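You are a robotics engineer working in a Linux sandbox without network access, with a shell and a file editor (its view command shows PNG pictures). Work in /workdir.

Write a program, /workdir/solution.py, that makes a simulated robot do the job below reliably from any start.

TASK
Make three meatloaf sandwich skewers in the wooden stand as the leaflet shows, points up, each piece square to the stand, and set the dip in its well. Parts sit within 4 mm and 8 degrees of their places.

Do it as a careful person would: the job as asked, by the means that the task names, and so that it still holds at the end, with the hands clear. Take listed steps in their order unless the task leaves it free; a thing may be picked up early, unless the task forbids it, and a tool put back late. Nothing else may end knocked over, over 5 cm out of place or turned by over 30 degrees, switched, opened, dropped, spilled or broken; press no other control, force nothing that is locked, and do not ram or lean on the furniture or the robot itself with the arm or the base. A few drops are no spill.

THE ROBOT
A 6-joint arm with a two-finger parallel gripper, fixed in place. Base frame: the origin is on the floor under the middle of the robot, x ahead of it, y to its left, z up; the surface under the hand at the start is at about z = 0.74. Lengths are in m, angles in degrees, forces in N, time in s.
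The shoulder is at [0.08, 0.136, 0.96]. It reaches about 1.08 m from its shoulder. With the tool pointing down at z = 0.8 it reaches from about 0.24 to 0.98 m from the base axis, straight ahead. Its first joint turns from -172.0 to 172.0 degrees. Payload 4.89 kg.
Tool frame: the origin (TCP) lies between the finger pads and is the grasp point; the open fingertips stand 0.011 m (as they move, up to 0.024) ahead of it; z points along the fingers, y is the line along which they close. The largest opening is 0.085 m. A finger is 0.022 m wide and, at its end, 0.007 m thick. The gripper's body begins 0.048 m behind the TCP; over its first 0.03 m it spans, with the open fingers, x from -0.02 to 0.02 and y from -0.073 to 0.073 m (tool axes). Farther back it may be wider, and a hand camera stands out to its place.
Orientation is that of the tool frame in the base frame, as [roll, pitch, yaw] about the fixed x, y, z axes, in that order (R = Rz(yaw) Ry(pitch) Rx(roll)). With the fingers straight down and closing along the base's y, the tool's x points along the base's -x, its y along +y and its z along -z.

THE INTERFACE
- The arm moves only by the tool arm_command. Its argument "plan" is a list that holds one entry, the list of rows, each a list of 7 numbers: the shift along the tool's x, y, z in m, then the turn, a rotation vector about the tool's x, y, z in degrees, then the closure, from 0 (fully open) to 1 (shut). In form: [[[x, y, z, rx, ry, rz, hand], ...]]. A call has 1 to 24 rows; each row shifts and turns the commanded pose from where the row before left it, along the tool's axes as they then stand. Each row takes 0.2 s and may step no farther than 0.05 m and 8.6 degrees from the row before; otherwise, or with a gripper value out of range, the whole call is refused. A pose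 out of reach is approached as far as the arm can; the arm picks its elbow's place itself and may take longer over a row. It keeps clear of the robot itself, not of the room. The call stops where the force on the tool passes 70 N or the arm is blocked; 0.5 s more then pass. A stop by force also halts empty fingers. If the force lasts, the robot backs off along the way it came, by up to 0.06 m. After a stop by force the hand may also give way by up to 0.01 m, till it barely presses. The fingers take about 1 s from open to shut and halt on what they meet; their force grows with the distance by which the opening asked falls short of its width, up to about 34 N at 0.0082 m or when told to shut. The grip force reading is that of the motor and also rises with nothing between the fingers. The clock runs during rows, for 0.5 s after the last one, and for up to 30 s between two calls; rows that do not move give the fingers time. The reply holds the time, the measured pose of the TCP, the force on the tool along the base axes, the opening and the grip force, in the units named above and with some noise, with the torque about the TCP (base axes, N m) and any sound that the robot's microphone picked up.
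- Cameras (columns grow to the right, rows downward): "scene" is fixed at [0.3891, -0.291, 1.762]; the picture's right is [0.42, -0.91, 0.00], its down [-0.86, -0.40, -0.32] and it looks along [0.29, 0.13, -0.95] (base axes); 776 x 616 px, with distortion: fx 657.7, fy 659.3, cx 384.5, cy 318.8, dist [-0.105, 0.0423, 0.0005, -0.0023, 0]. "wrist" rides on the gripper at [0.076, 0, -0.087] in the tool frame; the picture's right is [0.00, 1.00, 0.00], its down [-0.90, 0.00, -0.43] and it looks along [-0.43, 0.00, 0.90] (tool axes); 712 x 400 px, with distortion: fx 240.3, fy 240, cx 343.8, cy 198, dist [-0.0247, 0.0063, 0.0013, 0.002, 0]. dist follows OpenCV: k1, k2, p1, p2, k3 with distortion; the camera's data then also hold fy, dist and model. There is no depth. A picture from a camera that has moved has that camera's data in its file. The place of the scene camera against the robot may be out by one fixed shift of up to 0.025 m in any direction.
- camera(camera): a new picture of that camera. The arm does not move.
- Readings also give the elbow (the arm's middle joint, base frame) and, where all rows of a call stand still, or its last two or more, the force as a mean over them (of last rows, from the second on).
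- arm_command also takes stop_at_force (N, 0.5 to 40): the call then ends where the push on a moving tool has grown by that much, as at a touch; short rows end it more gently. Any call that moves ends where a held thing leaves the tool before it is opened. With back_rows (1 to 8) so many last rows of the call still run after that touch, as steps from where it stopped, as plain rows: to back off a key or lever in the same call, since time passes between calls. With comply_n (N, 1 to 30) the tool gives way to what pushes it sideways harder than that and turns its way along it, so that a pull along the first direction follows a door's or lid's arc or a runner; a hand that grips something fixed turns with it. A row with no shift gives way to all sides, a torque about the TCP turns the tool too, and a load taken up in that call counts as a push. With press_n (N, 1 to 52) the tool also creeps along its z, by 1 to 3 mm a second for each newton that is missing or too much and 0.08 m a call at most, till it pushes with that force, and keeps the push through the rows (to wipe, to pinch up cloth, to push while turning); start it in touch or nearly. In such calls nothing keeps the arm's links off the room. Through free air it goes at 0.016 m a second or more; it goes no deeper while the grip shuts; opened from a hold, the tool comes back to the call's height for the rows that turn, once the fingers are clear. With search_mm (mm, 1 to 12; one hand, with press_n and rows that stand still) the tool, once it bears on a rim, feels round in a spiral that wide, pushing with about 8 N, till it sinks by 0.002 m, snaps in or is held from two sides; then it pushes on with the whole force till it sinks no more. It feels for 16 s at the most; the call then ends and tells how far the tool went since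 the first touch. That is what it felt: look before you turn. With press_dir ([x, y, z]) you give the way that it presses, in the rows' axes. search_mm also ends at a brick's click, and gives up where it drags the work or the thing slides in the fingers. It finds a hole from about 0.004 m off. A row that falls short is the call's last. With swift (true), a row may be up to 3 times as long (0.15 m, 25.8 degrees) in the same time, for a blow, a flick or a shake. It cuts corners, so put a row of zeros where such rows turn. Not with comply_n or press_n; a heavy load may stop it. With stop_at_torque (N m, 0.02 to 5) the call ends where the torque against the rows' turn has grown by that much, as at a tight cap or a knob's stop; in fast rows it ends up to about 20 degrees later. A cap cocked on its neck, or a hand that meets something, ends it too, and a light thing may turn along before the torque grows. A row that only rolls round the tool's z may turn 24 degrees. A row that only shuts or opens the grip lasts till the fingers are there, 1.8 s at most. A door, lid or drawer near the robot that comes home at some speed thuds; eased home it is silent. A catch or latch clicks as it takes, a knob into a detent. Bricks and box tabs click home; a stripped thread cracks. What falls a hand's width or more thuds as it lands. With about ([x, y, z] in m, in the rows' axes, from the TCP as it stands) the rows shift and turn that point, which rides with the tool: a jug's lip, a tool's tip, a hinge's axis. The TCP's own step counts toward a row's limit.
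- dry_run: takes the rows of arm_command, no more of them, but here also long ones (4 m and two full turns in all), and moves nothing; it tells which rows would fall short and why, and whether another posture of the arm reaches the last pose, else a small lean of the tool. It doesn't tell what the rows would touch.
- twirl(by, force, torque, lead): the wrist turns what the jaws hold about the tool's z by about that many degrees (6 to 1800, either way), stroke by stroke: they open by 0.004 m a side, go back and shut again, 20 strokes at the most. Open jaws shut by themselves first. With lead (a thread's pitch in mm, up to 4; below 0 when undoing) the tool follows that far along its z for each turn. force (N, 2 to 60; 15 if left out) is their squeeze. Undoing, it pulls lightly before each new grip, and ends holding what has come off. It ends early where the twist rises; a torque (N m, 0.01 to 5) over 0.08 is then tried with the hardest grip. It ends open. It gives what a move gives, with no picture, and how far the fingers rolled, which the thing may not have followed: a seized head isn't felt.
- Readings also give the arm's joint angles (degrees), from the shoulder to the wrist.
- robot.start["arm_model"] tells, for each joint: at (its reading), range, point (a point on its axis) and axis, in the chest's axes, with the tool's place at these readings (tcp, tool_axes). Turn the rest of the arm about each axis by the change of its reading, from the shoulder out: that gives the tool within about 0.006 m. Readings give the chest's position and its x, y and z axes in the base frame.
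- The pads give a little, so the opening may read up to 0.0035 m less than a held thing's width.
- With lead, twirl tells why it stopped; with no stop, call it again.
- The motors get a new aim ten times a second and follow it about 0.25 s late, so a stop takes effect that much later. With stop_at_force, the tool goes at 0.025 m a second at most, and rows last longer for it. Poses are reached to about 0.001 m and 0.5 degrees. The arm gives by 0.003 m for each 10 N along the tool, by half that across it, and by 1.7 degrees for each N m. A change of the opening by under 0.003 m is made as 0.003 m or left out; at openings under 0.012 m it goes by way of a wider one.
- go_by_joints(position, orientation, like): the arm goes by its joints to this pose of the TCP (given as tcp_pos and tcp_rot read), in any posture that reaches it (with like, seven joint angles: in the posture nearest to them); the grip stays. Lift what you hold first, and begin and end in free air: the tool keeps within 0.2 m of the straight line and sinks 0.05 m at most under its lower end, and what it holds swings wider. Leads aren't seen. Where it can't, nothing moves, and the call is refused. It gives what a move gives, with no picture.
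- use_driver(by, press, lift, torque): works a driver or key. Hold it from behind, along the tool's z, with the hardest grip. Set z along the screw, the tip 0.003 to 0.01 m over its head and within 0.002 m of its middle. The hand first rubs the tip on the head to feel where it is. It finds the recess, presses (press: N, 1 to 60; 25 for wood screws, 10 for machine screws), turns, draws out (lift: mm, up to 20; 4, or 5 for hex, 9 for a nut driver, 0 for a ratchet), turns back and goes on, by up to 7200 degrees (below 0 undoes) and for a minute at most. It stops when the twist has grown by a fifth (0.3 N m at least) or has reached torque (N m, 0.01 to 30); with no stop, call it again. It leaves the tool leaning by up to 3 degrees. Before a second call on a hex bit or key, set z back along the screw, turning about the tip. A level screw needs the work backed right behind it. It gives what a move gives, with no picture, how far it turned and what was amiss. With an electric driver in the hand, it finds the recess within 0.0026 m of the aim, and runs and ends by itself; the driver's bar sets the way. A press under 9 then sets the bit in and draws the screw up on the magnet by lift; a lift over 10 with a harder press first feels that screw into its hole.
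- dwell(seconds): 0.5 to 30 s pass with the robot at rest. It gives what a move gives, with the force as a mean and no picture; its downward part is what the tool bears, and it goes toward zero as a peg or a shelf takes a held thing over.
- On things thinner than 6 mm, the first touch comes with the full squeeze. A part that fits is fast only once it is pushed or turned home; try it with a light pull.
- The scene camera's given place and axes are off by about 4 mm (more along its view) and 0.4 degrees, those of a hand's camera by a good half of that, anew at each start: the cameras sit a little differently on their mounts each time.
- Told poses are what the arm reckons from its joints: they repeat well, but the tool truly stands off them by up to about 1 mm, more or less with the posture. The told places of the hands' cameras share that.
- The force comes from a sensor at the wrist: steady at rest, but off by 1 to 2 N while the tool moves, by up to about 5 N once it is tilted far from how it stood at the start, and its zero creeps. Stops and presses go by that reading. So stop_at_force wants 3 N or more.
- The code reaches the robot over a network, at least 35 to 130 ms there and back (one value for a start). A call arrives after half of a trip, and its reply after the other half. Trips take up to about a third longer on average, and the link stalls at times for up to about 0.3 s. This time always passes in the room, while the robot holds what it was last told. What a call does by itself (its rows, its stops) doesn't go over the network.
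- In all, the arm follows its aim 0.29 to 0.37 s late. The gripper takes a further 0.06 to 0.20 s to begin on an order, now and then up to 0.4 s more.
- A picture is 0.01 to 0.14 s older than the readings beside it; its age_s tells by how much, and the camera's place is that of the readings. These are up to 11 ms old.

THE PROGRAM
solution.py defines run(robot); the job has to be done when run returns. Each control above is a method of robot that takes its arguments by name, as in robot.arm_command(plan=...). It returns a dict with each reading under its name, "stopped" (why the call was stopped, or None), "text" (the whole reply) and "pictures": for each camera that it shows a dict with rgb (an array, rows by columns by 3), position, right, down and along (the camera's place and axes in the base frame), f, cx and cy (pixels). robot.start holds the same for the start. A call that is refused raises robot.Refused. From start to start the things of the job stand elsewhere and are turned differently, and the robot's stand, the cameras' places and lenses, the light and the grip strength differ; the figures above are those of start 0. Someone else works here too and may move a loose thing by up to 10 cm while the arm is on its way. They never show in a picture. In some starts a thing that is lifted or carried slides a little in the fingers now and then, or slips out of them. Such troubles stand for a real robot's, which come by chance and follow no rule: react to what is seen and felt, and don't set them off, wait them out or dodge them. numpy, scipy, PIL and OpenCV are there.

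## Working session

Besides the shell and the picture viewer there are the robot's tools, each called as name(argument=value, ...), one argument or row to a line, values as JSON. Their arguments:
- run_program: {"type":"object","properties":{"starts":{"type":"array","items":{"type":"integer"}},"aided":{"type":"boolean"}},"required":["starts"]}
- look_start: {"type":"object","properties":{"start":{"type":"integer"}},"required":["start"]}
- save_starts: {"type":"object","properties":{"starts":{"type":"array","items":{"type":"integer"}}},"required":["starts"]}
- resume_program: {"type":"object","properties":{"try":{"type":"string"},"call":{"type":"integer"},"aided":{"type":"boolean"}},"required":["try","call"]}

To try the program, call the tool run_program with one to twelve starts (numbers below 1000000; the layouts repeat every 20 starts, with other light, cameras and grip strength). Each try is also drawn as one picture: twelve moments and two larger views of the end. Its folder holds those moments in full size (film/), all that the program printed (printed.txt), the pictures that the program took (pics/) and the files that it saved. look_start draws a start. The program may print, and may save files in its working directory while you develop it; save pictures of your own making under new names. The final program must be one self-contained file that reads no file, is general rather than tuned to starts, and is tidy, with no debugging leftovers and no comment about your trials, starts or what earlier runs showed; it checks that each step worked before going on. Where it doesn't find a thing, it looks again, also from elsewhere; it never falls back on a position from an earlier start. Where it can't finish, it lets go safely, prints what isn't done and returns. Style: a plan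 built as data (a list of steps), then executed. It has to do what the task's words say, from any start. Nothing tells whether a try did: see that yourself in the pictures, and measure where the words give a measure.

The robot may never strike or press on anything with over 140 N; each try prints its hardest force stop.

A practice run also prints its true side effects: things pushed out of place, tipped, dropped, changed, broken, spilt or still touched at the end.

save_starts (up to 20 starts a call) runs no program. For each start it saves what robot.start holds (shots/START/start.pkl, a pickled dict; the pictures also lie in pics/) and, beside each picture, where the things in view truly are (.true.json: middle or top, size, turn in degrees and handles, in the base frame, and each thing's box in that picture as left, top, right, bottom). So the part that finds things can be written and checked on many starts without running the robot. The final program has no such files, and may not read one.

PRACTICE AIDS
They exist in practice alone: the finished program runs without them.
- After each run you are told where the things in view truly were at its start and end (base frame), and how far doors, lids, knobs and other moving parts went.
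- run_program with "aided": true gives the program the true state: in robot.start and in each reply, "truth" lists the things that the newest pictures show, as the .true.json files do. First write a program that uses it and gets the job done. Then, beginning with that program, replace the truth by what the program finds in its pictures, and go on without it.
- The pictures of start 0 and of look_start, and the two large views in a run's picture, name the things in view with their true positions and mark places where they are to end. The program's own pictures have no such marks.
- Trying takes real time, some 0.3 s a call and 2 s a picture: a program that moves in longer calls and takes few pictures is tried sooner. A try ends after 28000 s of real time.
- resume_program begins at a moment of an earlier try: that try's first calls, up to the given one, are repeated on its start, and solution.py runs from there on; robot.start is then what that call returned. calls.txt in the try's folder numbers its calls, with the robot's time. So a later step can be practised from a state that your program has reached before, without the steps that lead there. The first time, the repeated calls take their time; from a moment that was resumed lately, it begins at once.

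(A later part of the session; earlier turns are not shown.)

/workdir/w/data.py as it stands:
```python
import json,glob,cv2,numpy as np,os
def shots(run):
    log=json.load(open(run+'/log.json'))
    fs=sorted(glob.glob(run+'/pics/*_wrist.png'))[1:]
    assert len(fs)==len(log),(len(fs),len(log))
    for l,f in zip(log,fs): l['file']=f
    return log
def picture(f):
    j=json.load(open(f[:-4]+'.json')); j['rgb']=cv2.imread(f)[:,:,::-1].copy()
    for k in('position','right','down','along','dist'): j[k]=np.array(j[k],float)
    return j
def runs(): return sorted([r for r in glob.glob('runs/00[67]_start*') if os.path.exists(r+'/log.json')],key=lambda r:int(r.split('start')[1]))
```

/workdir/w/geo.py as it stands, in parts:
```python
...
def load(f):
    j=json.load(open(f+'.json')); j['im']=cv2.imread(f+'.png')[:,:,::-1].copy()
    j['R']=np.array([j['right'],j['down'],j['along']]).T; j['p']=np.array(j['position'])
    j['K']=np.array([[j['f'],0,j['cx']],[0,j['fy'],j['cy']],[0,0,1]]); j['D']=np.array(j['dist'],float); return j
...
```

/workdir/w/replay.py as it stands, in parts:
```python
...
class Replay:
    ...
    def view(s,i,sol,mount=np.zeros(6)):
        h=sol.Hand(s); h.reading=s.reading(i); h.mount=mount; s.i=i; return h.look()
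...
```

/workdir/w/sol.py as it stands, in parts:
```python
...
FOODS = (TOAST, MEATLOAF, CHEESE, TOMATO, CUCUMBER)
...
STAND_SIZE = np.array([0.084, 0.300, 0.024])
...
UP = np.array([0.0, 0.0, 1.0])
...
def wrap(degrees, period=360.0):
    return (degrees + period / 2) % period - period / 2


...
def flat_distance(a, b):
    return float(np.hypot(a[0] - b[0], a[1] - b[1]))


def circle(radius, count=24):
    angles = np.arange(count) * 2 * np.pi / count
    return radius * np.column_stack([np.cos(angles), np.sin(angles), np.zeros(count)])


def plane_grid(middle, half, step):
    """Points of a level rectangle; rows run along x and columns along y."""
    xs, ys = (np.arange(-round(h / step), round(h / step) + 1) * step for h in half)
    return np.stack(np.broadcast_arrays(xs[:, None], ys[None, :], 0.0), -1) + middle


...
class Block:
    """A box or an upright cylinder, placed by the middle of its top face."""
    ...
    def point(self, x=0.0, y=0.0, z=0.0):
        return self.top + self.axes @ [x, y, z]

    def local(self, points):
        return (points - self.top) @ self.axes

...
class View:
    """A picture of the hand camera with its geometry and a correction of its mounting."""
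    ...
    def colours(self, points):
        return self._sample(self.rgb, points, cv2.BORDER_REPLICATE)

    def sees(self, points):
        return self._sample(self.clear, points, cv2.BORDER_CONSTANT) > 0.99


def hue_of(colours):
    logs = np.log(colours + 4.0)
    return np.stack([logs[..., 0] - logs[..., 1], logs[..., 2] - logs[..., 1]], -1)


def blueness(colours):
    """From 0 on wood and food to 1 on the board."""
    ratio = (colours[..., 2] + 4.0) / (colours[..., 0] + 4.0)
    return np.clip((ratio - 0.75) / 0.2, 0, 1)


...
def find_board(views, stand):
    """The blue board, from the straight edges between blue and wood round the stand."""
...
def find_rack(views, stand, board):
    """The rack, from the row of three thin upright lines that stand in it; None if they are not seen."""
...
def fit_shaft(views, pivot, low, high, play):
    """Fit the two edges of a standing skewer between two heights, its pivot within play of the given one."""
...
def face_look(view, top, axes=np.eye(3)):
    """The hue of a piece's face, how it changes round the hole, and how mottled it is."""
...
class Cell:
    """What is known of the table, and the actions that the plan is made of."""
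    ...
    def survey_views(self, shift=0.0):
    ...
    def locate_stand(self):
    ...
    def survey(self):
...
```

```bash
cd /workdir && cat src/e_hand.py src/f_job.py w/dev.py w/replay.py w/build.sh
```

```text
# --------------------------------------------------------------------------- the arm

FULL_OPENING = 0.085
PAD_HALF_WIDTH = 0.011
PALM = 0.048                        # behind the TCP
CAMERA = np.array([0.076, 0.0, -0.087])
BASE_AXIS = np.array([0.06, 0.0, 0.96])
ARM_SPAN = 0.802                    # shoulder to wrist with the elbow still a little bent
WRIST_ASIDE, WRIST_LINK, WRIST_TO_TCP, WRIST_RADIUS = 0.134, 0.100, 0.242, 0.07
ROLL_LIMIT = 160.0


class Dropped(Trouble):
    """The thing in the hand has left it."""


def fingertip(opening):
    """How far the fingertips stand ahead of the TCP."""
    return 0.011 + 0.92 * (np.sqrt(0.05715 ** 2 - (opening / 2 - 0.0049) ** 2) - 0.043)


def heading(axes):
    """The tool's yaw, as in pointing_down."""
    return float(np.degrees(np.arctan2(-axes[0, 1], axes[1, 1])))


def hand_boxes(opening):
    """The hand as boxes (low corner, high corner) in the tool frame; the last three are out of the camera's view."""
    tip, half = fingertip(opening), opening / 2
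    finger = [((-PAD_HALF_WIDTH, half, tip - 0.007), (PAD_HALF_WIDTH, half + 0.0075, tip)),
              ((-PAD_HALF_WIDTH, half, tip - 0.038), (PAD_HALF_WIDTH, half + 0.0125, tip - 0.007)),
              ((-0.02, half, tip - 0.065), (0.02, half + 0.031, tip - 0.038)),
              ((-0.02, half, -0.10), (0.02, min(half + 0.045, 0.074), tip - 0.065))]
    boxes = finger + [((x0, -y1, z0), (x1, -y0, z1)) for (x0, y0, z0), (x1, y1, z1) in finger]
    boxes += [((-0.02, -0.045, -0.08), (0.02, 0.045, -PALM)),
              ((-0.04, -0.04, -0.20), (0.04, 0.04, -0.08)),
              ((0.068, -0.018, -0.12), (0.107, 0.018, -0.078)),
              ((-0.062, -0.022, -0.127), (-0.035, 0.022, -0.078))]
    return np.array(boxes)


def box_points(low, high, spacing=np.inf):
    """Points on the faces of a box; its corners alone if no spacing is given."""
    lines = [np.linspace(a, b, 2 + int((b - a) / spacing)) for a, b in zip(low, high)]
    points = np.stack(np.meshgrid(*lines), -1).reshape(-1, 3)
    return points[(np.isclose(points, low) | np.isclose(points, high)).any(1)]


def hand_points(opening):
    return np.vstack([box_points(low, high, 0.004 if high[2] > -0.02 else 0.009) for low, high in hand_boxes(opening)])


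def wrist_joints(position, axes):
    """The middles of the two wrist housings and the arm's azimuth for a tool pose."""
    last = position - WRIST_TO_TCP * axes[:, 2]
    out = last - BASE_AXIS
    azimuth = np.arctan2(out[1], out[0]) - np.arcsin(min(1.0, WRIST_ASIDE / np.hypot(out[0], out[1])))
    shoulder_axis = np.array([-np.sin(azimuth), np.cos(azimuth), 0.0])
    first = last - WRIST_ASIDE * shoulder_axis - WRIST_LINK * unit(np.cross(axes[:, 2], shoulder_axis))
    return np.array([first, last]), np.degrees(azimuth)


def in_reach(position, axes):
    joints, azimuth = wrist_joints(position, axes)
    return 0.25 < np.linalg.norm(joints[0] - BASE_AXIS) < ARM_SPAN and abs(azimuth - heading(axes)) < ROLL_LIMIT


def drawn_in(position, axes):
    """The position, drawn toward the robot as far as needed to be in reach; None if that does not help."""
    inward = unit(at_height(BASE_AXIS - position, 0.0))
    return next((position + inward * way for way in np.arange(0, 0.4, 0.005) if in_reach(position + inward * way, axes)), None)


def between(start, end, share):
    """The pose at a share of the way between two poses; the tool never turns through its back."""
    yaws = heading(start[1]), heading(end[1])
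    first, last = turn("z", -yaws[0]) @ start[1], turn("z", -yaws[1]) @ end[1]
    lean = Rotation.from_rotvec(share * Rotation.from_matrix(first.T @ last).as_rotvec()).as_matrix()
    return start[0] + share * (end[0] - start[0]), turn("z", yaws[0] + share * (yaws[1] - yaws[0])) @ first @ lean


class Hand:
    """Moves the tool to poses in the base frame and keeps track of the commanded pose."""

    def __init__(self, robot):
        self.robot = robot
        self.reading = robot.start
        self.position, self.axes = self.measured()
        self.opening = FULL_OPENING
        self.mount = np.zeros(6)
        self.load = None            # what is held, as a Block in the tool frame

    def measured(self):
        axes = Rotation.from_euler("xyz", self.reading["tcp_rot"], degrees=True).as_matrix()
        return np.array(self.reading["tcp_pos"], float), axes

    def command(self, rows, **options):
        closure = float(np.clip(1 - self.opening / FULL_OPENING, 0, 1))
        plan = [[[*map(float, row), closure] for row in rows]]
        self.reading = self.robot.arm_command(plan=plan, **options)
        return self.reading["stopped"]

    def move(self, position, axes=None, step=0.045, force=None):
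        """Go straight to a pose; with a force, stop at a touch.  Tells whether the pose was reached."""
        start = self.position, self.axes
        end = np.array(position, float), self.axes if axes is None else axes
        swing = abs(heading(end[1]) - heading(start[1])) + np.degrees(np.arccos(np.clip(start[1][:, 2] @ end[1][:, 2], -1, 1)))
        count = int(max(1, np.ceil(np.linalg.norm(end[0] - start[0]) / step), np.ceil(swing / 7.5)))
        poses = [between(start, end, k / count) for k in range(count + 1)]
        rows = [[*(a[1].T @ (b[0] - a[0])), *Rotation.from_matrix(a[1].T @ b[1]).as_rotvec(degrees=True)]
                for a, b in zip(poses, poses[1:])] + [[0.0] * 6]
        options = {} if force is None else {"stop_at_force": force}
        stopped = None
        while rows and not stopped:
            stopped, rows = self.command(rows[:24], **options), rows[24:]
        now = self.measured()
        arrived = not stopped and np.linalg.norm(now[0] - end[0]) < 0.004
        self.position, self.axes = between(end, now, 0.3 if arrived else 1.0)
        if stopped: dbg('stopped', stopped[:90], self.reading['force'], now[0], end[0])
        if self.load is not None and not self.grips():
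            self.load = None
            raise Dropped("it slipped out of the fingers")
        if not arrived and force is None:
            raise Trouble(f"the arm did not get there: {stopped}")
        return arrived

    def search(self, press, reach_mm):
        """Feel for a hole under the held thing and push it in."""
        self.command([[0.0] * 6] * 3, press_n=press, search_mm=reach_mm, press_dir=[float(v) for v in self.axes.T @ -UP])
        self.position, self.axes = self.measured()
        dbg('search', self.reading['text'].split('\n')[-1], self.reading['force'], self.position)

    def set_opening(self, opening):
        self.opening = float(np.clip(opening, 0.0, FULL_OPENING))
        self.command([[0.0] * 6] * 2)

    def release(self, opening):
        self.load = None
        self.set_opening(opening)

    def grips(self):
        return self.reading["width"] > self.opening + 0.0005 and self.reading["finger_force"] > 0.6

    def to_tool(self, block):
        position, axes = self.measured()
        return Block(axes.T @ (block.top - position), axes.T @ block.axes, block.size, block.is_round, block.kind)

    def to_base(self, block):
        position, axes = self.measured()
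        return Block(position + axes @ block.top, axes @ block.axes, block.size, block.is_round, block.kind)

    def pose_for(self, top, axes):
        """The tool pose that gives the held thing this pose."""
        tool_axes = axes @ self.load.axes.T
        return top - tool_axes @ self.load.top, tool_axes

    def look(self):
        position, axes = self.measured()
        picture = self.robot.camera(camera="wrist")["pictures"]["wrist"]
        boxes = hand_boxes(self.reading["width"])[:-3]
        return View(picture, self.mount, [position + box_points(*box) @ axes.T for box in boxes])

    def look_past_load(self):
        view = self.look()
        if self.load is not None:
            view.cover(self.to_base(self.load).surface())
        return view


# --------------------------------------------------------------------------- the work

LOOKOUTS = ((0.54, -0.12, 1.12), (0.54, 0.20, 1.12), (0.50, -0.42, 1.12), (0.36, -0.10, 1.15), (0.68, -0.10, 1.12))
LOOK_HEIGHT = 0.130                 # of the TCP over the stand: a held piece clears the skewers
SURVEY_HEIGHT = 0.280
CALIBRATION_POSES = (               # x, y, z from the middle hole; yaw, pitch
    (0.00, 0.00, 0.125, 0, 0), (0.01, 0.00, 0.075, 0, 0), (0.00, 0.00, 0.125, 0, -25), (0.04, 0.00, 0.125, 0, 25),
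    (0.01, 0.06, 0.125, 45, 0), (0.02, 0.06, 0.125, 90, 0), (0.01, -0.06, 0.125, -45, 0), (0.02, -0.06, 0.125, -90, 0))
SQUEEZE = 0.0027                    # short of a piece's width: a firm hold that leaves no dent
TOUCH = 4.0


@dataclass
class Grasp:
    position: np.ndarray
    axes: np.ndarray
    opening: float
    room: float         # least gap between the hand and anything else
    merit: float
    plain: bool         # straight down on the middle of a thing that lies flat


class Cell:
    """What is known of the table, and the actions that the plan is made of."""

    def __init__(self, robot):
        self.hand = Hand(robot)
        self.stand = self.board = self.rack = self.clutter = None
        self.things = []
        self.shafts = {}                                # skewers in the stand, by place
        self.racked = [-1, 0, 1]                        # slots of the rack that hold a skewer
        self.stacks = [[] for _ in STAND_HOLES]

    # ---- room to move

    def stack_top(self, place):
        return self.stand.top[2] + sum(kind.height for kind in self.stacks[place])

    @property
    def point_z(self):
        return self.stand.top[2] - STAND_HOLE_DEPTH + SKEWER_LENGTH

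    def obstacles(self):
        rod = np.array([0.008, 0.008, SKEWER_LENGTH])
        blocks = [self.stand, self.rack, *self.things]
        blocks += [Block(self.rack.point(y=slot * RACK_PITCH, z=SKEWER_LENGTH - RACK_SIZE[2]), np.eye(3), rod, True)
                   for slot in self.racked]
        for place in self.shafts:
            hole, height = stand_holes(self.stand)[place], self.stack_top(place) - self.stand.top[2]
            blocks.append(Block(at_height(hole, self.point_z), np.eye(3), rod, True))
            blocks.append(Block(hole + UP * height, self.stand.axes, np.array([0.05, 0.05, height])))
        return blocks

    def room(self, points, position, axes, blocks):
        """The least gap between the blocks and points that ride with the tool, or the wrist."""
        points = position + points @ axes.T
        joints, _ = wrist_joints(position, axes)
        gaps = [self.clutter.distance(points).min() + 0.002, self.clutter.distance(joints).min() - WRIST_RADIUS]
        for block in blocks:
            reach = np.linalg.norm(block.size) / 2
            near = points[points[:, 2] < block.top[2] + reach * np.sin(np.radians(block.tilt)) + 0.02]
            if len(near) and flat_distance(block.middle, position) < reach + 0.2:
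                gaps.append(block.distance(near).min())
            gaps.append(block.distance(joints).min() - WRIST_RADIUS)
        return min(gaps)

    def travel(self, position, axes, step=0.045):
        """Go to a pose by way of the lowest level at which hand and load are clear of everything."""
        hand = self.hand
        points = hand_points(hand.opening)
        if hand.load is not None:
            points = np.vstack([points, hand.load.surface()])
        blocks = self.obstacles()
        floor = self.stand.top[2] + (0.008 if hand.load is not None else 0.025)
        count = 2 + int(flat_distance(hand.position, position) / 0.012 + abs(heading(axes) - heading(hand.axes)) / 10)
        poses = [between((hand.position, hand.axes), (position, axes), share) for share in np.linspace(0, 1, count)]
        level = max(hand.position[2], position[2], *(floor - (points @ pose[1][2]).min() for pose in poses))
        for spot, tool_axes in poses:
            while level < self.point_z + 0.12 and self.room(points, at_height(spot, level), tool_axes, blocks) < 0.01:
                level += 0.01
        if level > hand.position[2] + 0.001:
            hand.move(drawn_in(at_height(hand.position, level), hand.axes), step=step)
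        if level > position[2] + 0.001:
            hand.move(drawn_in(at_height(position, level), axes), axes, step)
        hand.move(position, axes, step)

    # ---- looking

    def view_from(self, spot, target):
        """A picture of a target with the camera as near to a spot as the arm allows and the hand not in the way."""
        best = None
        for yaw in self.stand.yaw + np.arange(-120, 121, 30):
            axes = pointing_down(yaw)
            position = drawn_in(spot - axes @ CAMERA, axes)
            if position is not None:
                camera = position + axes @ CAMERA
                sight = axes.T @ (target - camera)
                ahead = np.degrees(np.arctan2(-sight[0], sight[2]))
                cramped = max(0, 0.015 - self.room(hand_points(self.hand.opening), position, axes, []))
                cost = flat_distance(camera, spot) + 0.01 * max(0, ahead - 24, -4 - ahead) + 0.0004 * abs(yaw) + 20 * cramped
                if best is None or cost < best[0]:
                    best = cost, position, axes
        self.travel(*best[1:])
        return self.hand.look_past_load()

    def views_of(self, target, offsets, height=LOOK_HEIGHT):
        """Pictures of a target from camera places given as offsets in the stand's axes."""
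        spots = [at_height(target + self.stand.axes[:, :2] @ offset, self.stand.top[2] + height - CAMERA[2]) for offset in offsets]
        if flat_distance(spots[-1], self.hand.position) < flat_distance(spots[0], self.hand.position):
            spots.reverse()
        return [self.view_from(spot, target) for spot in spots]

    def take_stock(self, views, covered=lambda point: True):
        """Replace what is known of the loose things, where the views cover them, by what they show."""
        foods = find_foods(views, self.board, self.stand, covered)
        kept = [thing for thing in self.things if not covered(thing.top)]
        pot = find_pot(views, self.board, foods + [thing for thing in kept if thing.kind is not DIP])
        if pot is not None and covered(pot.top):
            foods.append(pot)
            kept = [thing for thing in kept if thing.kind is not DIP]
        self.things = kept + foods

    def inspect(self, target):
        """Look closely at what lies round a point."""
        views = self.views_of(target, ((-0.07, -0.09), (-0.07, 0.09)))
        if np.linalg.norm(views[0].position - views[1].position) < 0.1:
            views += self.views_of(target, ((-0.16, 0.0),))

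        def covered(point):
            showing = [view for view in views if view.sees(point + circle(0.016, 8)).all()
                       and flat_distance(view.position, point) < 1.05 * (view.position[2] - point[2])]
            return len(showing) > 1

        self.take_stock(views, covered)

    def survey_views(self, shift=0.0):
        views = []
        axes = pointing_down(self.stand.yaw)
        for x, ys in ((-0.06, (0.33, 0.11, -0.11, -0.33)), (0.10, (-0.33, -0.11, 0.11, 0.33))):
            for y in ys:
                position = drawn_in(self.stand.point(x - shift / 3, y * (1 + 4 * shift), SURVEY_HEIGHT), axes)
                self.hand.move(at_height(self.hand.position, position[2]) if self.clutter is None else self.hand.position) if not views and self.clutter is None else None
                self.hand.move(position, axes) if self.clutter is None else self.travel(position, axes)
                views.append(self.hand.look())
        return views

    # ---- step: find the stand and calibrate the camera on it

    def locate_stand(self):
        hand = self.hand
        hand.move(at_height(hand.position, max(hand.position[2], LOOKOUTS[0][2] - 0.04)))
        for lookout in LOOKOUTS:
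            hand.move(lookout, pointing_down(0))
            rough = find_stand(hand.look())
            if rough is not None:
                hand.move(rough.point(z=LOOK_HEIGHT + 0.02), pointing_down(rough.yaw))
                stand = orient_stand(hand.look(), rough)
                if stand is not None:
                    break
                hand.move(at_height(hand.position, lookout[2]))
        else:
            raise Trouble("the stand is not to be seen")
        views = []
        for x, y, z, yaw, pitch in CALIBRATION_POSES:
            pose = stand_holes(stand)[1] + rough.axes @ [x, y, z], pointing_down(rough.yaw + yaw, pitch)
            if in_reach(*pose):
                hand.move(*pose)
                views.append(hand.look())
        result = calibrate(views, stand)
        if result is None:
            raise Trouble("the holes of the stand do not show clearly")
        hand.mount, self.stand = result
        dbg('stand', self.stand.top, self.stand.yaw, hand.mount[:3] * 1000, np.degrees(hand.mount[3:]))

    # ---- step: map the board

    def survey(self):
        views = self.survey_views()
        self.board = find_board(views, self.stand)
        self.rack = self.board and find_rack(views, self.stand, self.board)
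        if self.rack is None:
            raise Trouble("the board with the rack of skewers is not to be seen")
        self.take_stock(views)
        self.clutter = Clutter(views, self.board, self.things)



# ---- development harness
import pickle as _pk, time as _tm
np.set_printoptions(precision=4, suppress=True, linewidth=200)
_LOG=[]
def dbg(*a): print('   .',len(_LOG),*a)
class _Rec:
    def __init__(s,r): s._r=r; s.start=r.start; s.Refused=r.Refused
    def __getattr__(s,n):
        f=getattr(s._r,n)
        def g(**k):
            r=f(**k); _LOG.append((n,k,{a:b for a,b in r.items() if a!='pictures'})); return r
        return g
def _save(robot,extra=None):
    _pk.dump(dict(start={a:b for a,b in robot.start.items() if a!='pictures'},log=_LOG,extra=extra),open('log.pkl','wb'))
import pickle,glob,json,cv2,numpy as np
from data import picture
class Replay:
    class Refused(Exception): pass
    def __init__(s,run):
        d=pickle.load(open(run+'/log.pkl','rb')); s.start=d['start']; s.log=d['log']; s.i=0; s.extra=d['extra']
        fs=sorted(glob.glob(run+'/pics/*_wrist.png'),key=lambda f:int(f.split('/')[-1].split('_')[0]))
        cams=[i for i,l in enumerate(s.log) if l[0]=='camera' and l[1]['camera']=='wrist']
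        s.file=dict(zip(cams,fs[len(fs)-len(cams):]))
    def reply(s,i):
        r=dict(s.log[i][2])
        if i in s.file: r['pictures']={'wrist':picture(s.file[i])}
        return r
    def reading(s,i):
        return next((s.log[j][2] for j in range(i,-1,-1) if 'tcp_pos' in s.log[j][2]),s.start)
    def view(s,i,sol,mount=np.zeros(6)):
        h=sol.Hand(s); h.reading=s.reading(i); h.mount=mount; s.i=i; return h.look()
    def camera(s,**k):
        while s.log[s.i][0]!='camera': s.i+=1
        s.i+=1; return s.reply(s.i-1)
    def arm_command(s,**k):
        assert s.log[s.i][0]=='arm_command',(s.i,s.log[s.i][0])
        s.i+=1; return s.reply(s.i-1)
cat /workdir/src/[a-z]_*.py > /workdir/w/sol.py
```

```bash
cd /workdir && cat w/data.py w/t_things.py w/mont.py && tail -32 solution.py && cat runs/008_start31/printed.txt | head -70 && ls runs/008_start31 runs/008_start31/pics | head -40
```

```text
import json,glob,cv2,numpy as np,os
def shots(run):
    log=json.load(open(run+'/log.json'))
    fs=sorted(glob.glob(run+'/pics/*_wrist.png'))[1:]
    assert len(fs)==len(log),(len(fs),len(log))
    for l,f in zip(log,fs): l['file']=f
    return log
def picture(f):
    j=json.load(open(f[:-4]+'.json')); j['rgb']=cv2.imread(f)[:,:,::-1].copy()
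    for k in('position','right','down','along','dist'): j[k]=np.array(j[k],float)
    return j
def runs(): return sorted([r for r in glob.glob('runs/00[67]_start*') if os.path.exists(r+'/log.json')],key=lambda r:int(r.split('start')[1]))
import sys,time,pickle; sys.path.insert(0,'w')
from data import *
from sol import *
np.set_printoptions(precision=2,suppress=True,linewidth=170)
cal=pickle.load(open('w/cal.pkl','rb'))
R=[]
def cmp(r,tag,things,T,only=None):
    for f in things:
        t=min(T,key=lambda t:flat_distance(t['centre'],f.middle)); d=(f.middle-t['centre'])*1e3
        dy=0 if f.is_round else wrap(f.yaw-t['yaw'],90)
        bad=np.abs(d).max()>(2.5 if tag=='close' else 4) or abs(dy)>4 or abs(f.tilt-t['tilt'])>4 or f.kind.name not in t['name']
        R.append((tag,f.kind.name,*d,dy,f.tilt-t['tilt'],f.support,t['tilt'],bad))
        if bad or (t['tilt'] and tag=='close' and '-v' in sys.argv): print(r[-2:],tag,'BAD' if bad else 'ok',f.kind.name,t['name'],d,'dyaw %.1f tilt %.1f/%d sup %.2f'%(dy,f.tilt,t['tilt'],f.support),np.array(f.dbg))
for r in runs():
    L=shots(r); m,top,axes=cal[r]; stand=Block(top,axes,STAND_SIZE)
    T=list({tuple(t['centre']):t for l in L for t in l['truth'] if t['name'].split()[-1] in('square','slice','pot')}.values())
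    def V(l):
        v=View(picture(l['file']),m); v.clear[228:]=0; return v
    S=[V(l) for l in L if l['label']=='survey']
    t0=time.time(); board=find_board(S,stand); t1=time.time(); rack=find_rack(S,stand,board); t2=time.time()
    print(r[-2:],'board',stand.local(board.top)*1e3,board.size*1e3,round(board.yaw,1),'rack',rack and (stand.local(rack.top)*1e3,round(rack.score,2),np.array(rack.second)),'t',round(t1-t0,1),round(t2-t1,1))
    if rack:
        RV=[V(l) for l in L if l['label']=='rack']
        for v in RV: v.clear[228:,270:420]=1
        for k in(-1,0,1):
            s=fit_shaft(RV,rack.point(y=k*.045,z=-.01),rack.top[2]+.006,.845,.004)
            if '-s' in sys.argv: print('    shaft',stand.local(s.pivot)*1e3,np.degrees(s.slope),np.array(s.all),np.array(s.best))
    if '-s' in sys.argv: continue
    F=find_foods(S,board,stand); p=find_pot(S,board,F); cmp(r,'survey',F+([p] if p else []),T)
    print('    survey found',len(F),p is not None,round(time.time()-t2,1))
    P=[l for l in L if l['label']=='piece']
    for a,b in zip(P[::2],P[1::2]):
        t=a['extra']
        if t['name'].split()[-1] not in('square','slice','pot'): continue
        vs=[V(a),V(b)]
        F=find_foods(vs,board,stand,lambda p:flat_distance(p,t['centre'])<0.03)
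        if 'pot' in t['name']:
            p=find_pot(vs,board,find_foods(vs,board,stand)); F+=[p] if p else []
        if len(F)!=1: print('   close: found',len(F),t)
        cmp(r,'close',F,T)
for tag in('survey','close'):
  for k in('toast','meatloaf','cheese','tomato','cucumber','dip'):
    A=np.array([x[2:] for x in R if x[0]==tag and x[1]==k and not x[-1]],float)
    if len(A): print(tag,k,len(A),'mean',A.mean(0)[:5],'sd',A.std(0)[:5],'sup min',A[:,5].min().round(2))
import sys,cv2,numpy as np
# usage: mont.py out cols scale files...
out,cols,sc=sys.argv[1],int(sys.argv[2]),float(sys.argv[3]); fs=sys.argv[4:]
ims=[]
for f in fs:
    i=cv2.imread(f); i=cv2.resize(i,None,fx=sc,fy=sc,interpolation=cv2.INTER_AREA if sc<1 else cv2.INTER_CUBIC)
    cv2.putText(i,f.split('/')[-1],(4,14),0,0.5,(0,255,0),1); ims.append(i)
h=max(i.shape[0] for i in ims); w=max(i.shape[1] for i in ims)
rows=(len(ims)+cols-1)//cols
M=np.zeros((rows*h,cols*w,3),np.uint8)
for k,i in enumerate(ims): M[k//cols*h:k//cols*h+i.shape[0],k%cols*w:k%cols*w+i.shape[1]]=i
cv2.imwrite(out,M)
        if self.rack is None:
            raise Trouble("the board with the rack of skewers is not to be seen")
        self.take_stock(views)
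        self.clutter = Clutter(views, self.board, self.things)



# ---- development harness
import pickle as _pk, time as _tm
np.set_printoptions(precision=4, suppress=True, linewidth=200)
_LOG=[]
def dbg(*a): print('   .',len(_LOG),*a)
class _Rec:
    def __init__(s,r): s._r=r; s.start=r.start; s.Refused=r.Refused
    def __getattr__(s,n):
        f=getattr(s._r,n)
        def g(**k):
            r=f(**k); _LOG.append((n,k,{a:b for a,b in r.items() if a!='pictures'})); return r
        return g
def _save(robot,extra=None):
    _pk.dump(dict(start={a:b for a,b in robot.start.items() if a!='pictures'},log=_LOG,extra=extra),open('log.pkl','wb'))
def run(robot):
    c=Cell(_Rec(robot))
    try:
        c.locate_stand(); c.survey()
        dbg('rack',c.stand.local(c.rack.top),c.rack.score,c.rack.second,len(c.things))
        for slot in (1,0,-1):
            c.views_of(c.rack.point(y=slot*RACK_PITCH,z=0.04),((-0.07,-0.08),(-0.075,0),(-0.07,0.08)),0.12)
        for t in sorted(c.things,key=lambda t:t.top[1]):
            dbg('inspect',t.kind.name,t.top); c.inspect(t.top)
    finally:
        _save(robot)
   . 21 stand [ 0.7098 -0.2538  0.7757] -0.03701312629327717 [ 4.6535 -2.8288 -0.6648] [ 0.0449 -0.026  -0.0142]
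   . 38 rack [ 0.1009  0.028  -0.004 ] 0.4678559624131807 [np.float64(0.283755504781511)] 19
   . 57 inspect tomato [ 0.7369 -0.6395  0.7494]
   . 62 inspect cheese [ 0.8272 -0.6277  0.7564]
   . 66 inspect cucumber [ 0.628  -0.6018  0.7614]
   . 70 inspect meatloaf [ 0.702  -0.5249  0.7674]
   . 74 inspect meatloaf [ 0.602  -0.4407  0.7677]
   . 78 inspect meatloaf [ 0.9208 -0.4156  0.8217]
   . 82 inspect meatloaf [ 0.8101 -0.269   0.7755]
   . 86 inspect meatloaf [ 0.6228 -0.2687  0.7682]
   . 90 inspect dip [ 0.5423 -0.2663  0.7889]
   . 94 inspect meatloaf [ 0.9192 -0.1232  0.8226]
   . 98 inspect toast [ 0.8178 -0.114   0.7662]
   . 102 inspect toast [ 0.7418 -0.0639  0.7663]
   . 106 inspect toast [ 0.8057 -0.036   0.7663]
   . 110 inspect toast [0.8604 0.0288 0.7631]
   . 114 inspect toast [0.7047 0.0401 0.7663]
   . 118 inspect toast [0.7757 0.0847 0.7666]
   . 122 inspect meatloaf [0.9144 0.1785 0.7566]
   . 126 inspect meatloaf [0.8879 0.1815 0.7494]
   . 130 inspect meatloaf [0.8423 0.1887 0.772 ]
runs/008_start31:
calls.txt
film
film.png
log.pkl
pics
printed.txt
solution.py

runs/008_start31/pics:
000_scene.json
000_scene.png
000_wrist.json
000_wrist.png
003_wrist.json
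003_wrist.png
006_wrist.json
006_wrist.png
008_wrist.json
008_wrist.png
010_wrist.json
010_wrist.png
012_wrist.json
012_wrist.png
015_wrist.json
015_wrist.png
017_wrist.json
017_wrist.png
020_wrist.json
020_wrist.png
022_wrist.json
022_wrist.png
025_wrist.json
025_wrist.png
029_wrist.json
029_wrist.png
031_wrist.json
031_wrist.png
033_wrist.json
033_wrist.png
```

View /workdir/start0/pics/000_scene.png

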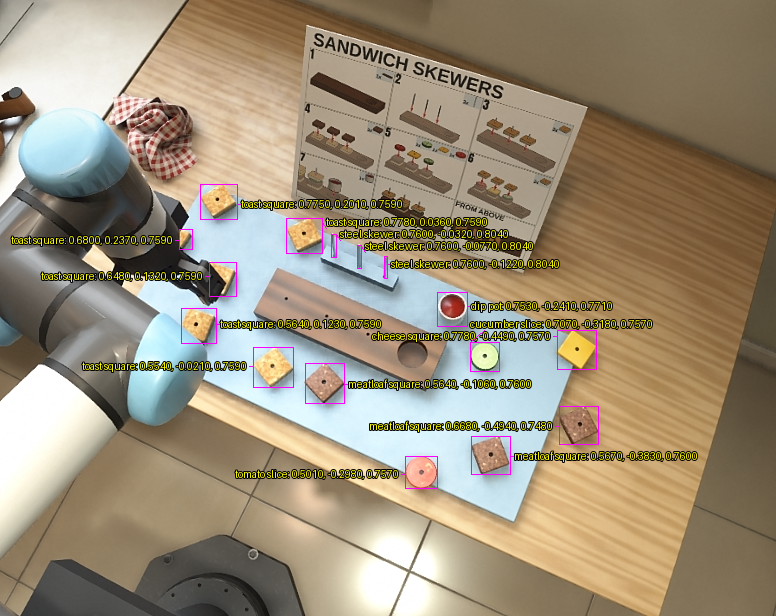

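```bash
cd /workdir && sh w/build.sh && cat > w/t_008.py <<'EOF'
import sys,time,pickle; sys.path.insert(0,'w')
from replay import *
import sol
from sol import *
np.set_printoptions(precision=2,suppress=True,linewidth=170)
for r in sys.argv[1:]:
    R=Replay(r)
    c=Cell(R); t0=time.time(); c.locate_stand(); t1=time.time(); c.survey(); print('times',t1-t0,time.time()-t1)
    T={}
    for l in R.log:
        for t in l[2].get('truth',[]): T[(t['name'],tuple(t['centre']))]=t
    T=list(T.values())
    for t in T:
        if t['name'].split()[-1] not in('square','slice','pot'): print({k:v for k,v in t.items() if k not in('box',)})
    print('stand',c.stand.top,c.stand.yaw,'board',c.board.top,c.board.size,c.board.yaw,'rack',c.rack.top)
    for f in c.things:
        t=min(T,key=lambda t:flat_distance(t['centre'],f.middle)); d=(f.middle-t['centre'])*1e3
        print(f.kind.name,t['name'],d,'dyaw %.1f tilt %.1f/%d sup %.2f'%(wrap(f.yaw-t['yaw'],90),f.tilt,t.get('tilt',0),f.support),np.array(f.dbg),getattr(f,'hue',None),round(getattr(f,'mottle',0),3),round(getattr(f,'miss',0),2))
EOF
python3 w/t_008.py runs/008_start31 runs/008_start33
```

```text
times 2.721806049346924 19.984561681747437
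{'name': 'steel skewer', 'centre': [0.81, -0.181, 0.804], 'size': [0.004, 0.004, 0.105], 'yaw': -90.0, 'tilt': 2, 'foot_top_z': [0.752, 0.857]}
{'name': 'steel skewer', 'centre': [0.81, -0.226, 0.804], 'size': [0.004, 0.004, 0.105], 'yaw': -90.0, 'tilt': 2, 'foot_top_z': [0.752, 0.857]}
{'name': 'steel skewer', 'centre': [0.81, -0.271, 0.804], 'size': [0.004, 0.004, 0.105], 'yaw': -90.0, 'tilt': 2, 'foot_top_z': [0.752, 0.857]}
stand [ 0.71 -0.25  0.78] -0.03701312629327717 board [ 0.69 -0.25  0.75] [0.7  0.31 0.01] 90.04164886474611 rack [ 0.81 -0.23  0.77]
toast toast square [-0.2   1.08  0.25] dyaw 0.5 tilt 0.0/0 sup 0.64 [0.64 0.65 3.84 1.  ] [ 0.25 -0.53] 0.028 0.01
toast toast square [-0.32  0.99  0.33] dyaw 0.0 tilt 0.0/0 sup 0.63 [0.63 0.63 5.98 1.  ] [ 0.24 -0.54] 0.025 0.01
toast toast square [-0.23  1.04  0.19] dyaw -0.5 tilt 0.0/0 sup 0.61 [0.61 0.61 2.81 1.  ] [ 0.25 -0.54] 0.025 0.01
meatloaf meatloaf square [-0.24  1.33  0.19] dyaw 0.8 tilt 0.0/0 sup 0.66 [0.66 0.66 3.27 1.  ] [ 0.28 -0.22] 0.029 0.02
toast toast square [-0.26  1.08  0.34] dyaw 1.5 tilt 0.0/0 sup 0.62 [0.62 0.62 2.45 1.  ] [ 0.25 -0.53] 0.031 0.01
toast toast square [-0.35  0.74  0.57] dyaw -0.5 tilt 0.0/0 sup 0.55 [0.55 0.56 2.7  1.  ] [ 0.23 -0.52] 0.025 0.02
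meatloaf meatloaf square [-0.01  1.32 -0.35] dyaw -0.5 tilt 0.0/0 sup 0.68 [0.68 0.69 3.69 1.  ] [ 0.28 -0.21] 0.036 0.01
meatloaf meatloaf square [ 0.02  1.06 -0.57] dyaw -0.8 tilt 0.0/0 sup 0.68 [0.68 0.68 2.51 1.  ] [ 0.28 -0.2 ] 0.036 0.02
tomato tomato slice [-0.07  0.47 -0.64] dyaw 27.0 tilt 0.0/0 sup 0.70 [0.7  0.7  4.56 1.  ] [ 1.04 -0.45] 0.062 0.03
cheese cheese square [ 0.28  1.41 -0.47] dyaw -1.0 tilt 12.8/13 sup 0.64 [ 0.59  0.64 12.76  0.  ] [ 0.22 -1.27] 0.005 0.05
meatloaf steel skewer [  4.99   1.92 -34.86] dyaw -21.1 tilt 37.4/2 sup 0.34 [ 0.25  0.34 37.38  0.  ] [-0.19  0.09] 0.028 0.29
cucumber cucumber slice [-0.01  1.19 -0.56] dyaw 39.0 tilt 0.0/0 sup 0.71 [0.71 0.71 5.54 1.  ] [-0.15 -0.36] 0.005 0.02
toast toast square [-0.49  1.12  0.76] dyaw 1.6 tilt 24.3/23 sup 0.52 [ 0.42  0.52 24.28  1.  ] [ 0.23 -0.52] 0.026 0.02
meatloaf toast square [105.14 -12.71  58.25] dyaw -32.1 tilt 48.4/0 sup 0.28 [ 0.21  0.28 48.35  0.  ] [ 0.04 -0.09] 0.03 0.15
meatloaf steel skewer [ 115.05 -141.01   11.94] dyaw -6.4 tilt 44.1/2 sup 0.50 [ 0.37  0.5  44.13  0.  ] [ 0.01 -0.06] 0.044 0.17
meatloaf toast square [108.86  96.39 -16.87] dyaw 5.8 tilt 24.0/0 sup 0.62 [ 0.55  0.62 24.02  0.  ] [ 0.21 -0.1 ] 0.141 0.09
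meatloaf toast square [ 54.46 156.04  -4.75] dyaw 36.4 tilt 47.6/23 sup 0.49 [ 0.38  0.49 47.61  1.  ] [ 0.2  -0.16] 0.128 0.06
meatloaf toast square [ 66.76 109.83   6.9 ] dyaw 6.2 tilt 40.5/0 sup 0.53 [ 0.48  0.53 40.52  0.  ] [ 0.22 -0.12] 0.119 0.07
dip dip pot [ 0.33  1.66 -1.07] dyaw 40.0 tilt 0.0/0 sup 0.64 1.6817030058842137 None 0 0
times 2.291364908218384 12.292328596115112
{'name': 'steel skewer', 'centre': [0.76, -0.131, 0.804], 'size': [0.004, 0.004, 0.105], 'yaw': -90.0, 'tilt': 2, 'foot_top_z': [0.752, 0.857]}
{'name': 'steel skewer', 'centre': [0.76, -0.176, 0.804], 'size': [0.004, 0.004, 0.105], 'yaw': -90.0, 'tilt': 2, 'foot_top_z': [0.752, 0.857]}
{'name': 'steel skewer', 'centre': [0.76, -0.221, 0.804], 'size': [0.004, 0.004, 0.105], 'yaw': -90.0, 'tilt': 2, 'foot_top_z': [0.752, 0.857]}
stand [ 0.66 -0.2   0.78] -0.05573474072322081 board [ 0.64 -0.21  0.75] [0.7  0.31 0.01] 89.99999999999999 rack [ 0.76 -0.18  0.77]
toast toast square [-0.28  0.53 -0.56] dyaw 0.2 tilt 0.0/0 sup 0.62 [0.62 0.62 2.42 1.  ] [ 0.32 -0.62] 0.029 0.05
meatloaf meatloaf square [-0.45  0.25 -0.02] dyaw 0.5 tilt 0.0/0 sup 0.73 [0.73 0.73 2.07 1.  ] [ 0.32 -0.27] 0.034 0.04
toast toast square [-0.32  0.39 -0.53] dyaw -0.5 tilt 0.0/0 sup 0.63 [0.63 0.63 4.04 1.  ] [ 0.34 -0.63] 0.03 0.06
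cheese cheese square [-0.34  0.09 -0.27] dyaw 0.0 tilt 0.0/0 sup 0.71 [0.71 0.71 2.23 1.  ] [ 0.23 -1.14] 0.005 0.02
meatloaf meatloaf square [-0.35  0.36 -0.42] dyaw 0.5 tilt 0.0/0 sup 0.75 [0.75 0.75 1.57 1.  ] [ 0.31 -0.27] 0.036 0.04
meatloaf meatloaf square [-0.2   0.34 -0.01] dyaw -0.5 tilt 0.0/0 sup 0.76 [0.76 0.76 0.57 1.  ] [ 0.3  -0.27] 0.038 0.04
cucumber cucumber slice [-0.33  0.05  0.18] dyaw -43.0 tilt 0.0/0 sup 0.73 [0.73 0.74 5.55 1.  ] [-0.12 -0.39] 0.005 0.01
tomato tomato slice [-1.28  0.5   0.44] dyaw -5.0 tilt 0.0/0 sup 0.73 [0.73 0.73 1.72 1.  ] [ 1.08 -0.54] 0.056 0.1
meatloaf steel skewer [  6.19   3.02 -33.69] dyaw 1.4 tilt 52.7/2 sup 0.42 [ 0.24  0.42 52.66  0.  ] [-0.13  0.04] 0.026 0.25
toast toast square [-0.46  0.46 -0.43] dyaw -0.5 tilt 0.0/0 sup 0.63 [0.63 0.64 1.45 1.  ] [ 0.33 -0.63] 0.03 0.06
toast toast square [-0.28  0.41 -0.29] dyaw -0.2 tilt 0.0/0 sup 0.64 [0.64 0.64 2.45 1.  ] [ 0.3  -0.61] 0.03 0.04
meatloaf toast square [ 31.9  112.31 -18.73] dyaw 4.6 tilt 30.5/27 sup 0.60 [ 0.55  0.6  30.48  0.  ] [ 0.28 -0.14] 0.142 0.07
toast toast square [-0.76  0.4  -0.24] dyaw 1.3 tilt 27.2/27 sup 0.44 [ 0.37  0.44 27.17  1.  ] [ 0.22 -0.53] 0.03 0.02
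meatloaf steel skewer [  4.9   -0.6  -34.99] dyaw -23.5 tilt 38.9/2 sup 0.32 [ 0.26  0.32 38.9   0.  ] [-0.12  0.04] 0.025 0.25
toast toast square [-0.12  0.03  0.09] dyaw -2.1 tilt 29.8/29 sup 0.48 [ 0.4   0.48 29.83  1.  ] [ 0.28 -0.55] 0.033 0.01
meatloaf steel skewer [274.17  20.33 -56.28] dyaw -16.8 tilt 42.6/2 sup 0.51 [ 0.31  0.51 42.62  1.  ] [ 0.07 -0.13] 0.044 0.13
meatloaf toast square [33.02 97.54 14.42] dyaw -7.7 tilt 37.1/27 sup 0.58 [ 0.48  0.58 37.11  0.  ] [ 0.32 -0.16] 0.16 0.06
meatloaf toast square [114.25  -4.34  55.93] dyaw -39.5 tilt 1.8/0 sup 0.27 [0.27 0.27 1.81 0.  ] [ 0.09 -0.14] 0.042 0.12
meatloaf toast square [ 85.83 114.94  21.17] dyaw -16.5 tilt 49.8/27 sup 0.51 [ 0.33  0.51 49.81  0.  ] [ 0.23 -0.25] 0.119 0.07
meatloaf steel skewer [  5.53   1.34 -35.29] dyaw 1.0 tilt 48.7/2 sup 0.41 [ 0.36  0.41 48.68  0.  ] [-0.12  0.04] 0.018 0.25
dip dip pot [-0.06  0.32 -1.12] dyaw 3.0 tilt 0.0/0 sup 0.66 0.8125 None 0 0
```

```bash
cd /workdir && cat > w/t_hue.py <<'EOF'
import sys,time,pickle; sys.path.insert(0,'w')
from data import *
from sol import *
np.set_printoptions(precision=2,suppress=True,linewidth=190)
cal=pickle.load(open('w/cal.pkl','rb'))
for r in runs():
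    L=shots(r); m,top,axes=cal[r]; stand=Block(top,axes,STAND_SIZE)
    T=list({tuple(t['centre']):t for l in L for t in l['truth'] if t['name'].split()[-1] in('square','slice','pot')}.values())
    def V(l):
        v=View(picture(l['file']),m); v.clear[228:]=0; return v
    S=[V(l) for l in L if l['label']=='survey']
    P=[V(l) for l in L if l['label']=='piece']
    out=[]
    def bh(vs):
        H=[]
        for v in vs:
            g=plane_grid(stand.point(z=-.024),(.14,.34),.01); c=v.colours(g); ok=v.sees(g)&(blueness(c)>.9); H.append(hue_of(c[ok]))
        return np.median(np.vstack(H),0)
    print(r[-2:],'board',bh(S),bh(P),end=' ')
    for k in FOODS:
        hs=[];ms=[]
        for t in T:
            if k.name in t['name']:
                p=np.array(t['centre'])+UP*k.height/2
                for v in S+P:
                    if v.sees(p+circle(.02,8)).all() and flat_distance(v.position,p)<1.1*(v.position[2]-p[2]):
                        h,u,mo=face_look(v,p); hs.append(h); ms.append(mo)
        if hs: print(k.name[:3],np.median(hs,0),np.std(hs,0).max().round(2),np.max(ms).round(3),end=' ')
    print()
EOF
python3 w/t_hue.py
```

```text
20 board [-0.15  0.08] [-0.15  0.08] toa [ 0.28 -0.54] 0.01 0.054 mea [ 0.3 -0.2] 0.02 0.064 che [ 0.23 -1.24] 0.18 0.009 tom [ 0.97 -0.36] 0.15 0.086 cuc [-0.12 -0.38] 0.04 0.017 
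21 board [-0.17  0.07] [-0.17  0.08] toa [ 0.23 -0.46] 0.02 0.044 mea [ 0.28 -0.22] 0.04 0.052 che [ 0.16 -0.95] 0.18 0.008 tom [ 0.99 -0.43] 0.12 0.065 cuc [-0.13 -0.41] 0.05 0.055 
22 board [-0.15  0.06] [-0.15  0.07] toa [ 0.27 -0.54] 0.01 0.055 mea [ 0.3  -0.22] 0.03 0.072 che [ 0.27 -1.08] 0.12 0.017 tom [ 1.06 -0.48] 0.05 0.076 cuc [-0.12 -0.38] 0.05 0.026 
23 board [-0.1   0.03] [-0.1   0.03] toa [ 0.31 -0.56] 0.01 0.059 mea [ 0.32 -0.24] 0.02 0.066 che [ 0.27 -1.28] 0.21 0.017 tom [ 0.87 -0.31] 0.3 0.076 cuc [-0.08 -0.42] 0.02 0.012 
24 board [-0.07  0.03] [-0.07  0.03] toa [ 0.39 -0.63] 0.03 0.048 mea [ 0.37 -0.24] 0.03 0.051 che [ 0.29 -1.21] 0.11 0.012 tom [ 1.15 -0.51] 0.05 0.088 cuc [-0.05 -0.38] 0.04 0.012 
25 board [-0.08  0.01] [-0.08  0.  ] toa [ 0.2  -0.59] 0.1 0.051 mea [ 0.34 -0.25] 0.02 0.066 che [ 0.25 -1.17] 0.18 0.02 tom [ 1.01 -0.4 ] 0.23 0.081 cuc [-0.1  -0.43] 0.02 0.015 
26 board [-0.04  0.  ] [-0.05  0.01] toa [ 0.25 -0.57] 0.09 0.049 mea [ 0.39 -0.27] 0.03 0.053 che [ 0.23 -1.23] 0.11 0.01 tom [ 1.07 -0.48] 0.25 0.068 cuc [-0.02 -0.36] 0.1 0.008 
27 board [-0.17  0.12] [-0.18  0.12] toa [ 0.27 -0.5 ] 0.03 0.051 mea [ 0.27 -0.14] 0.03 0.062 che [ 0.16 -0.73] 0.12 0.009 tom [ 0.97 -0.34] 0.11 0.078 cuc [-0.16 -0.3 ] 0.05 0.023 
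28 board [-0.12  0.03] [-0.13  0.03] toa [ 0.18 -0.5 ] 0.05 0.043 mea [ 0.32 -0.26] 0.03 0.076 che [ 0.19 -1.13] 0.04 0.007 tom [ 0.87 -0.37] 0.38 0.083 cuc [-0.1  -0.38] 0.14 0.009 
29 board [-0.16  0.07] [-0.16  0.07] toa [ 0.23 -0.52] 0.03 0.044 mea [ 0.27 -0.19] 0.04 0.054 che [ 0.21 -1.19] 0.2 0.008 tom [ 1.02 -0.44] 0.1 0.088 cuc [-0.14 -0.33] 0.02 0.013 
```

```bash
cd /workdir && cat > w/t_shaft.py <<'EOF'
import sys,time,pickle; sys.path.insert(0,'w')
from replay import *
import sol
from sol import *
np.set_printoptions(precision=2,suppress=True,linewidth=170)
for r in sys.argv[1:]:
    R=Replay(r)
    c=Cell(R); c.locate_stand()
    views=c.survey_views(); c.board=find_board(views,c.stand); c.rack=find_rack(views,c.stand,c.board)
    cams=[i for i in sorted(R.file) if i>=R.i][:9]
    V=[R.view(i,sol,c.hand.mount) for i in cams]
    for k,slot in enumerate((1,0,-1)):
        for dy in (0,0.02):
            t0=time.time()
            s=fit_shaft(V[3*k:3*k+3],c.rack.point(y=slot*.045+dy,z=-.01),c.rack.top[2]+.006,.848,.004)
            print(slot,dy,c.stand.local(s.pivot)*1e3,np.degrees(s.slope),np.array(s.all),np.array(s.best),round(time.time()-t0,2))
    print([R.file[i] for i in cams[:3]])
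EOF
python3 w/t_shaft.py runs/008_start31 runs/008_start33; grep -n "left\|slip" runs/*/printed.txt | head
```

```text
1 0 [ 99.7   74.21 -14.  ] [ 0.69 -1.38] [0.33 0.35 0.41] [0.33 0.35 0.42] 0.24
1 0.02 [104.1   96.22 -14.  ] [0.86 2.41] [0.02 0.01 0.02] [0.04 0.02 0.03] 0.19
0 0 [100.1   29.61 -14.  ] [ 0.34 -1.55] [0.43 0.37 0.36] [0.44 0.37 0.36] 0.19
0 0.02 [ 96.9   44.01 -14.  ] [-1.72 -1.89] [-0.02  0.    0.05] [0.02 0.01 0.05] 0.2
-1 0 [100.1  -15.39 -14.  ] [ 0.   -1.55] [0.38 0.37 0.42] [0.38 0.37 0.43] 0.2
-1 0.02 [104.9   -0.98 -14.  ] [ 2.23 -1.2 ] [-0.01  0.01  0.04] [0.05 0.02 0.05] 0.2
['runs/008_start31/pics/049_wrist.png', 'runs/008_start31/pics/051_wrist.png', 'runs/008_start31/pics/053_wrist.png']
1 0 [100.1   74.38 -14.  ] [ 0.17 -1.38] [0.37 0.34 0.47] [0.37 0.34 0.48] 0.19
1 0.02 [104.5   97.99 -14.  ] [ 1.03 -2.23] [0.03 0.04 0.  ] [0.04 0.04 0.04] 0.19
0 0 [100.1   29.38 -14.  ] [ 0.34 -1.38] [0.44 0.39 0.4 ] [0.44 0.39 0.4 ] 0.19
0 0.02 [ 96.5   52.98 -14.  ] [-1.55  0.86] [ 0.03  0.   -0.  ] [0.03 0.01 0.03] 0.19
-1 0 [ 99.7  -15.62 -14.  ] [ 0.17 -1.38] [0.44 0.39 0.42] [0.44 0.39 0.42] 0.2
-1 0.02 [ 96.5    7.98 -14.  ] [-2.23  1.2 ] [-0.   -0.01  0.06] [0.03 0.02 0.06] 0.19
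['runs/008_start33/pics/050_wrist.png', 'runs/008_start33/pics/052_wrist.png', 'runs/008_start33/pics/054_wrist.png']
```

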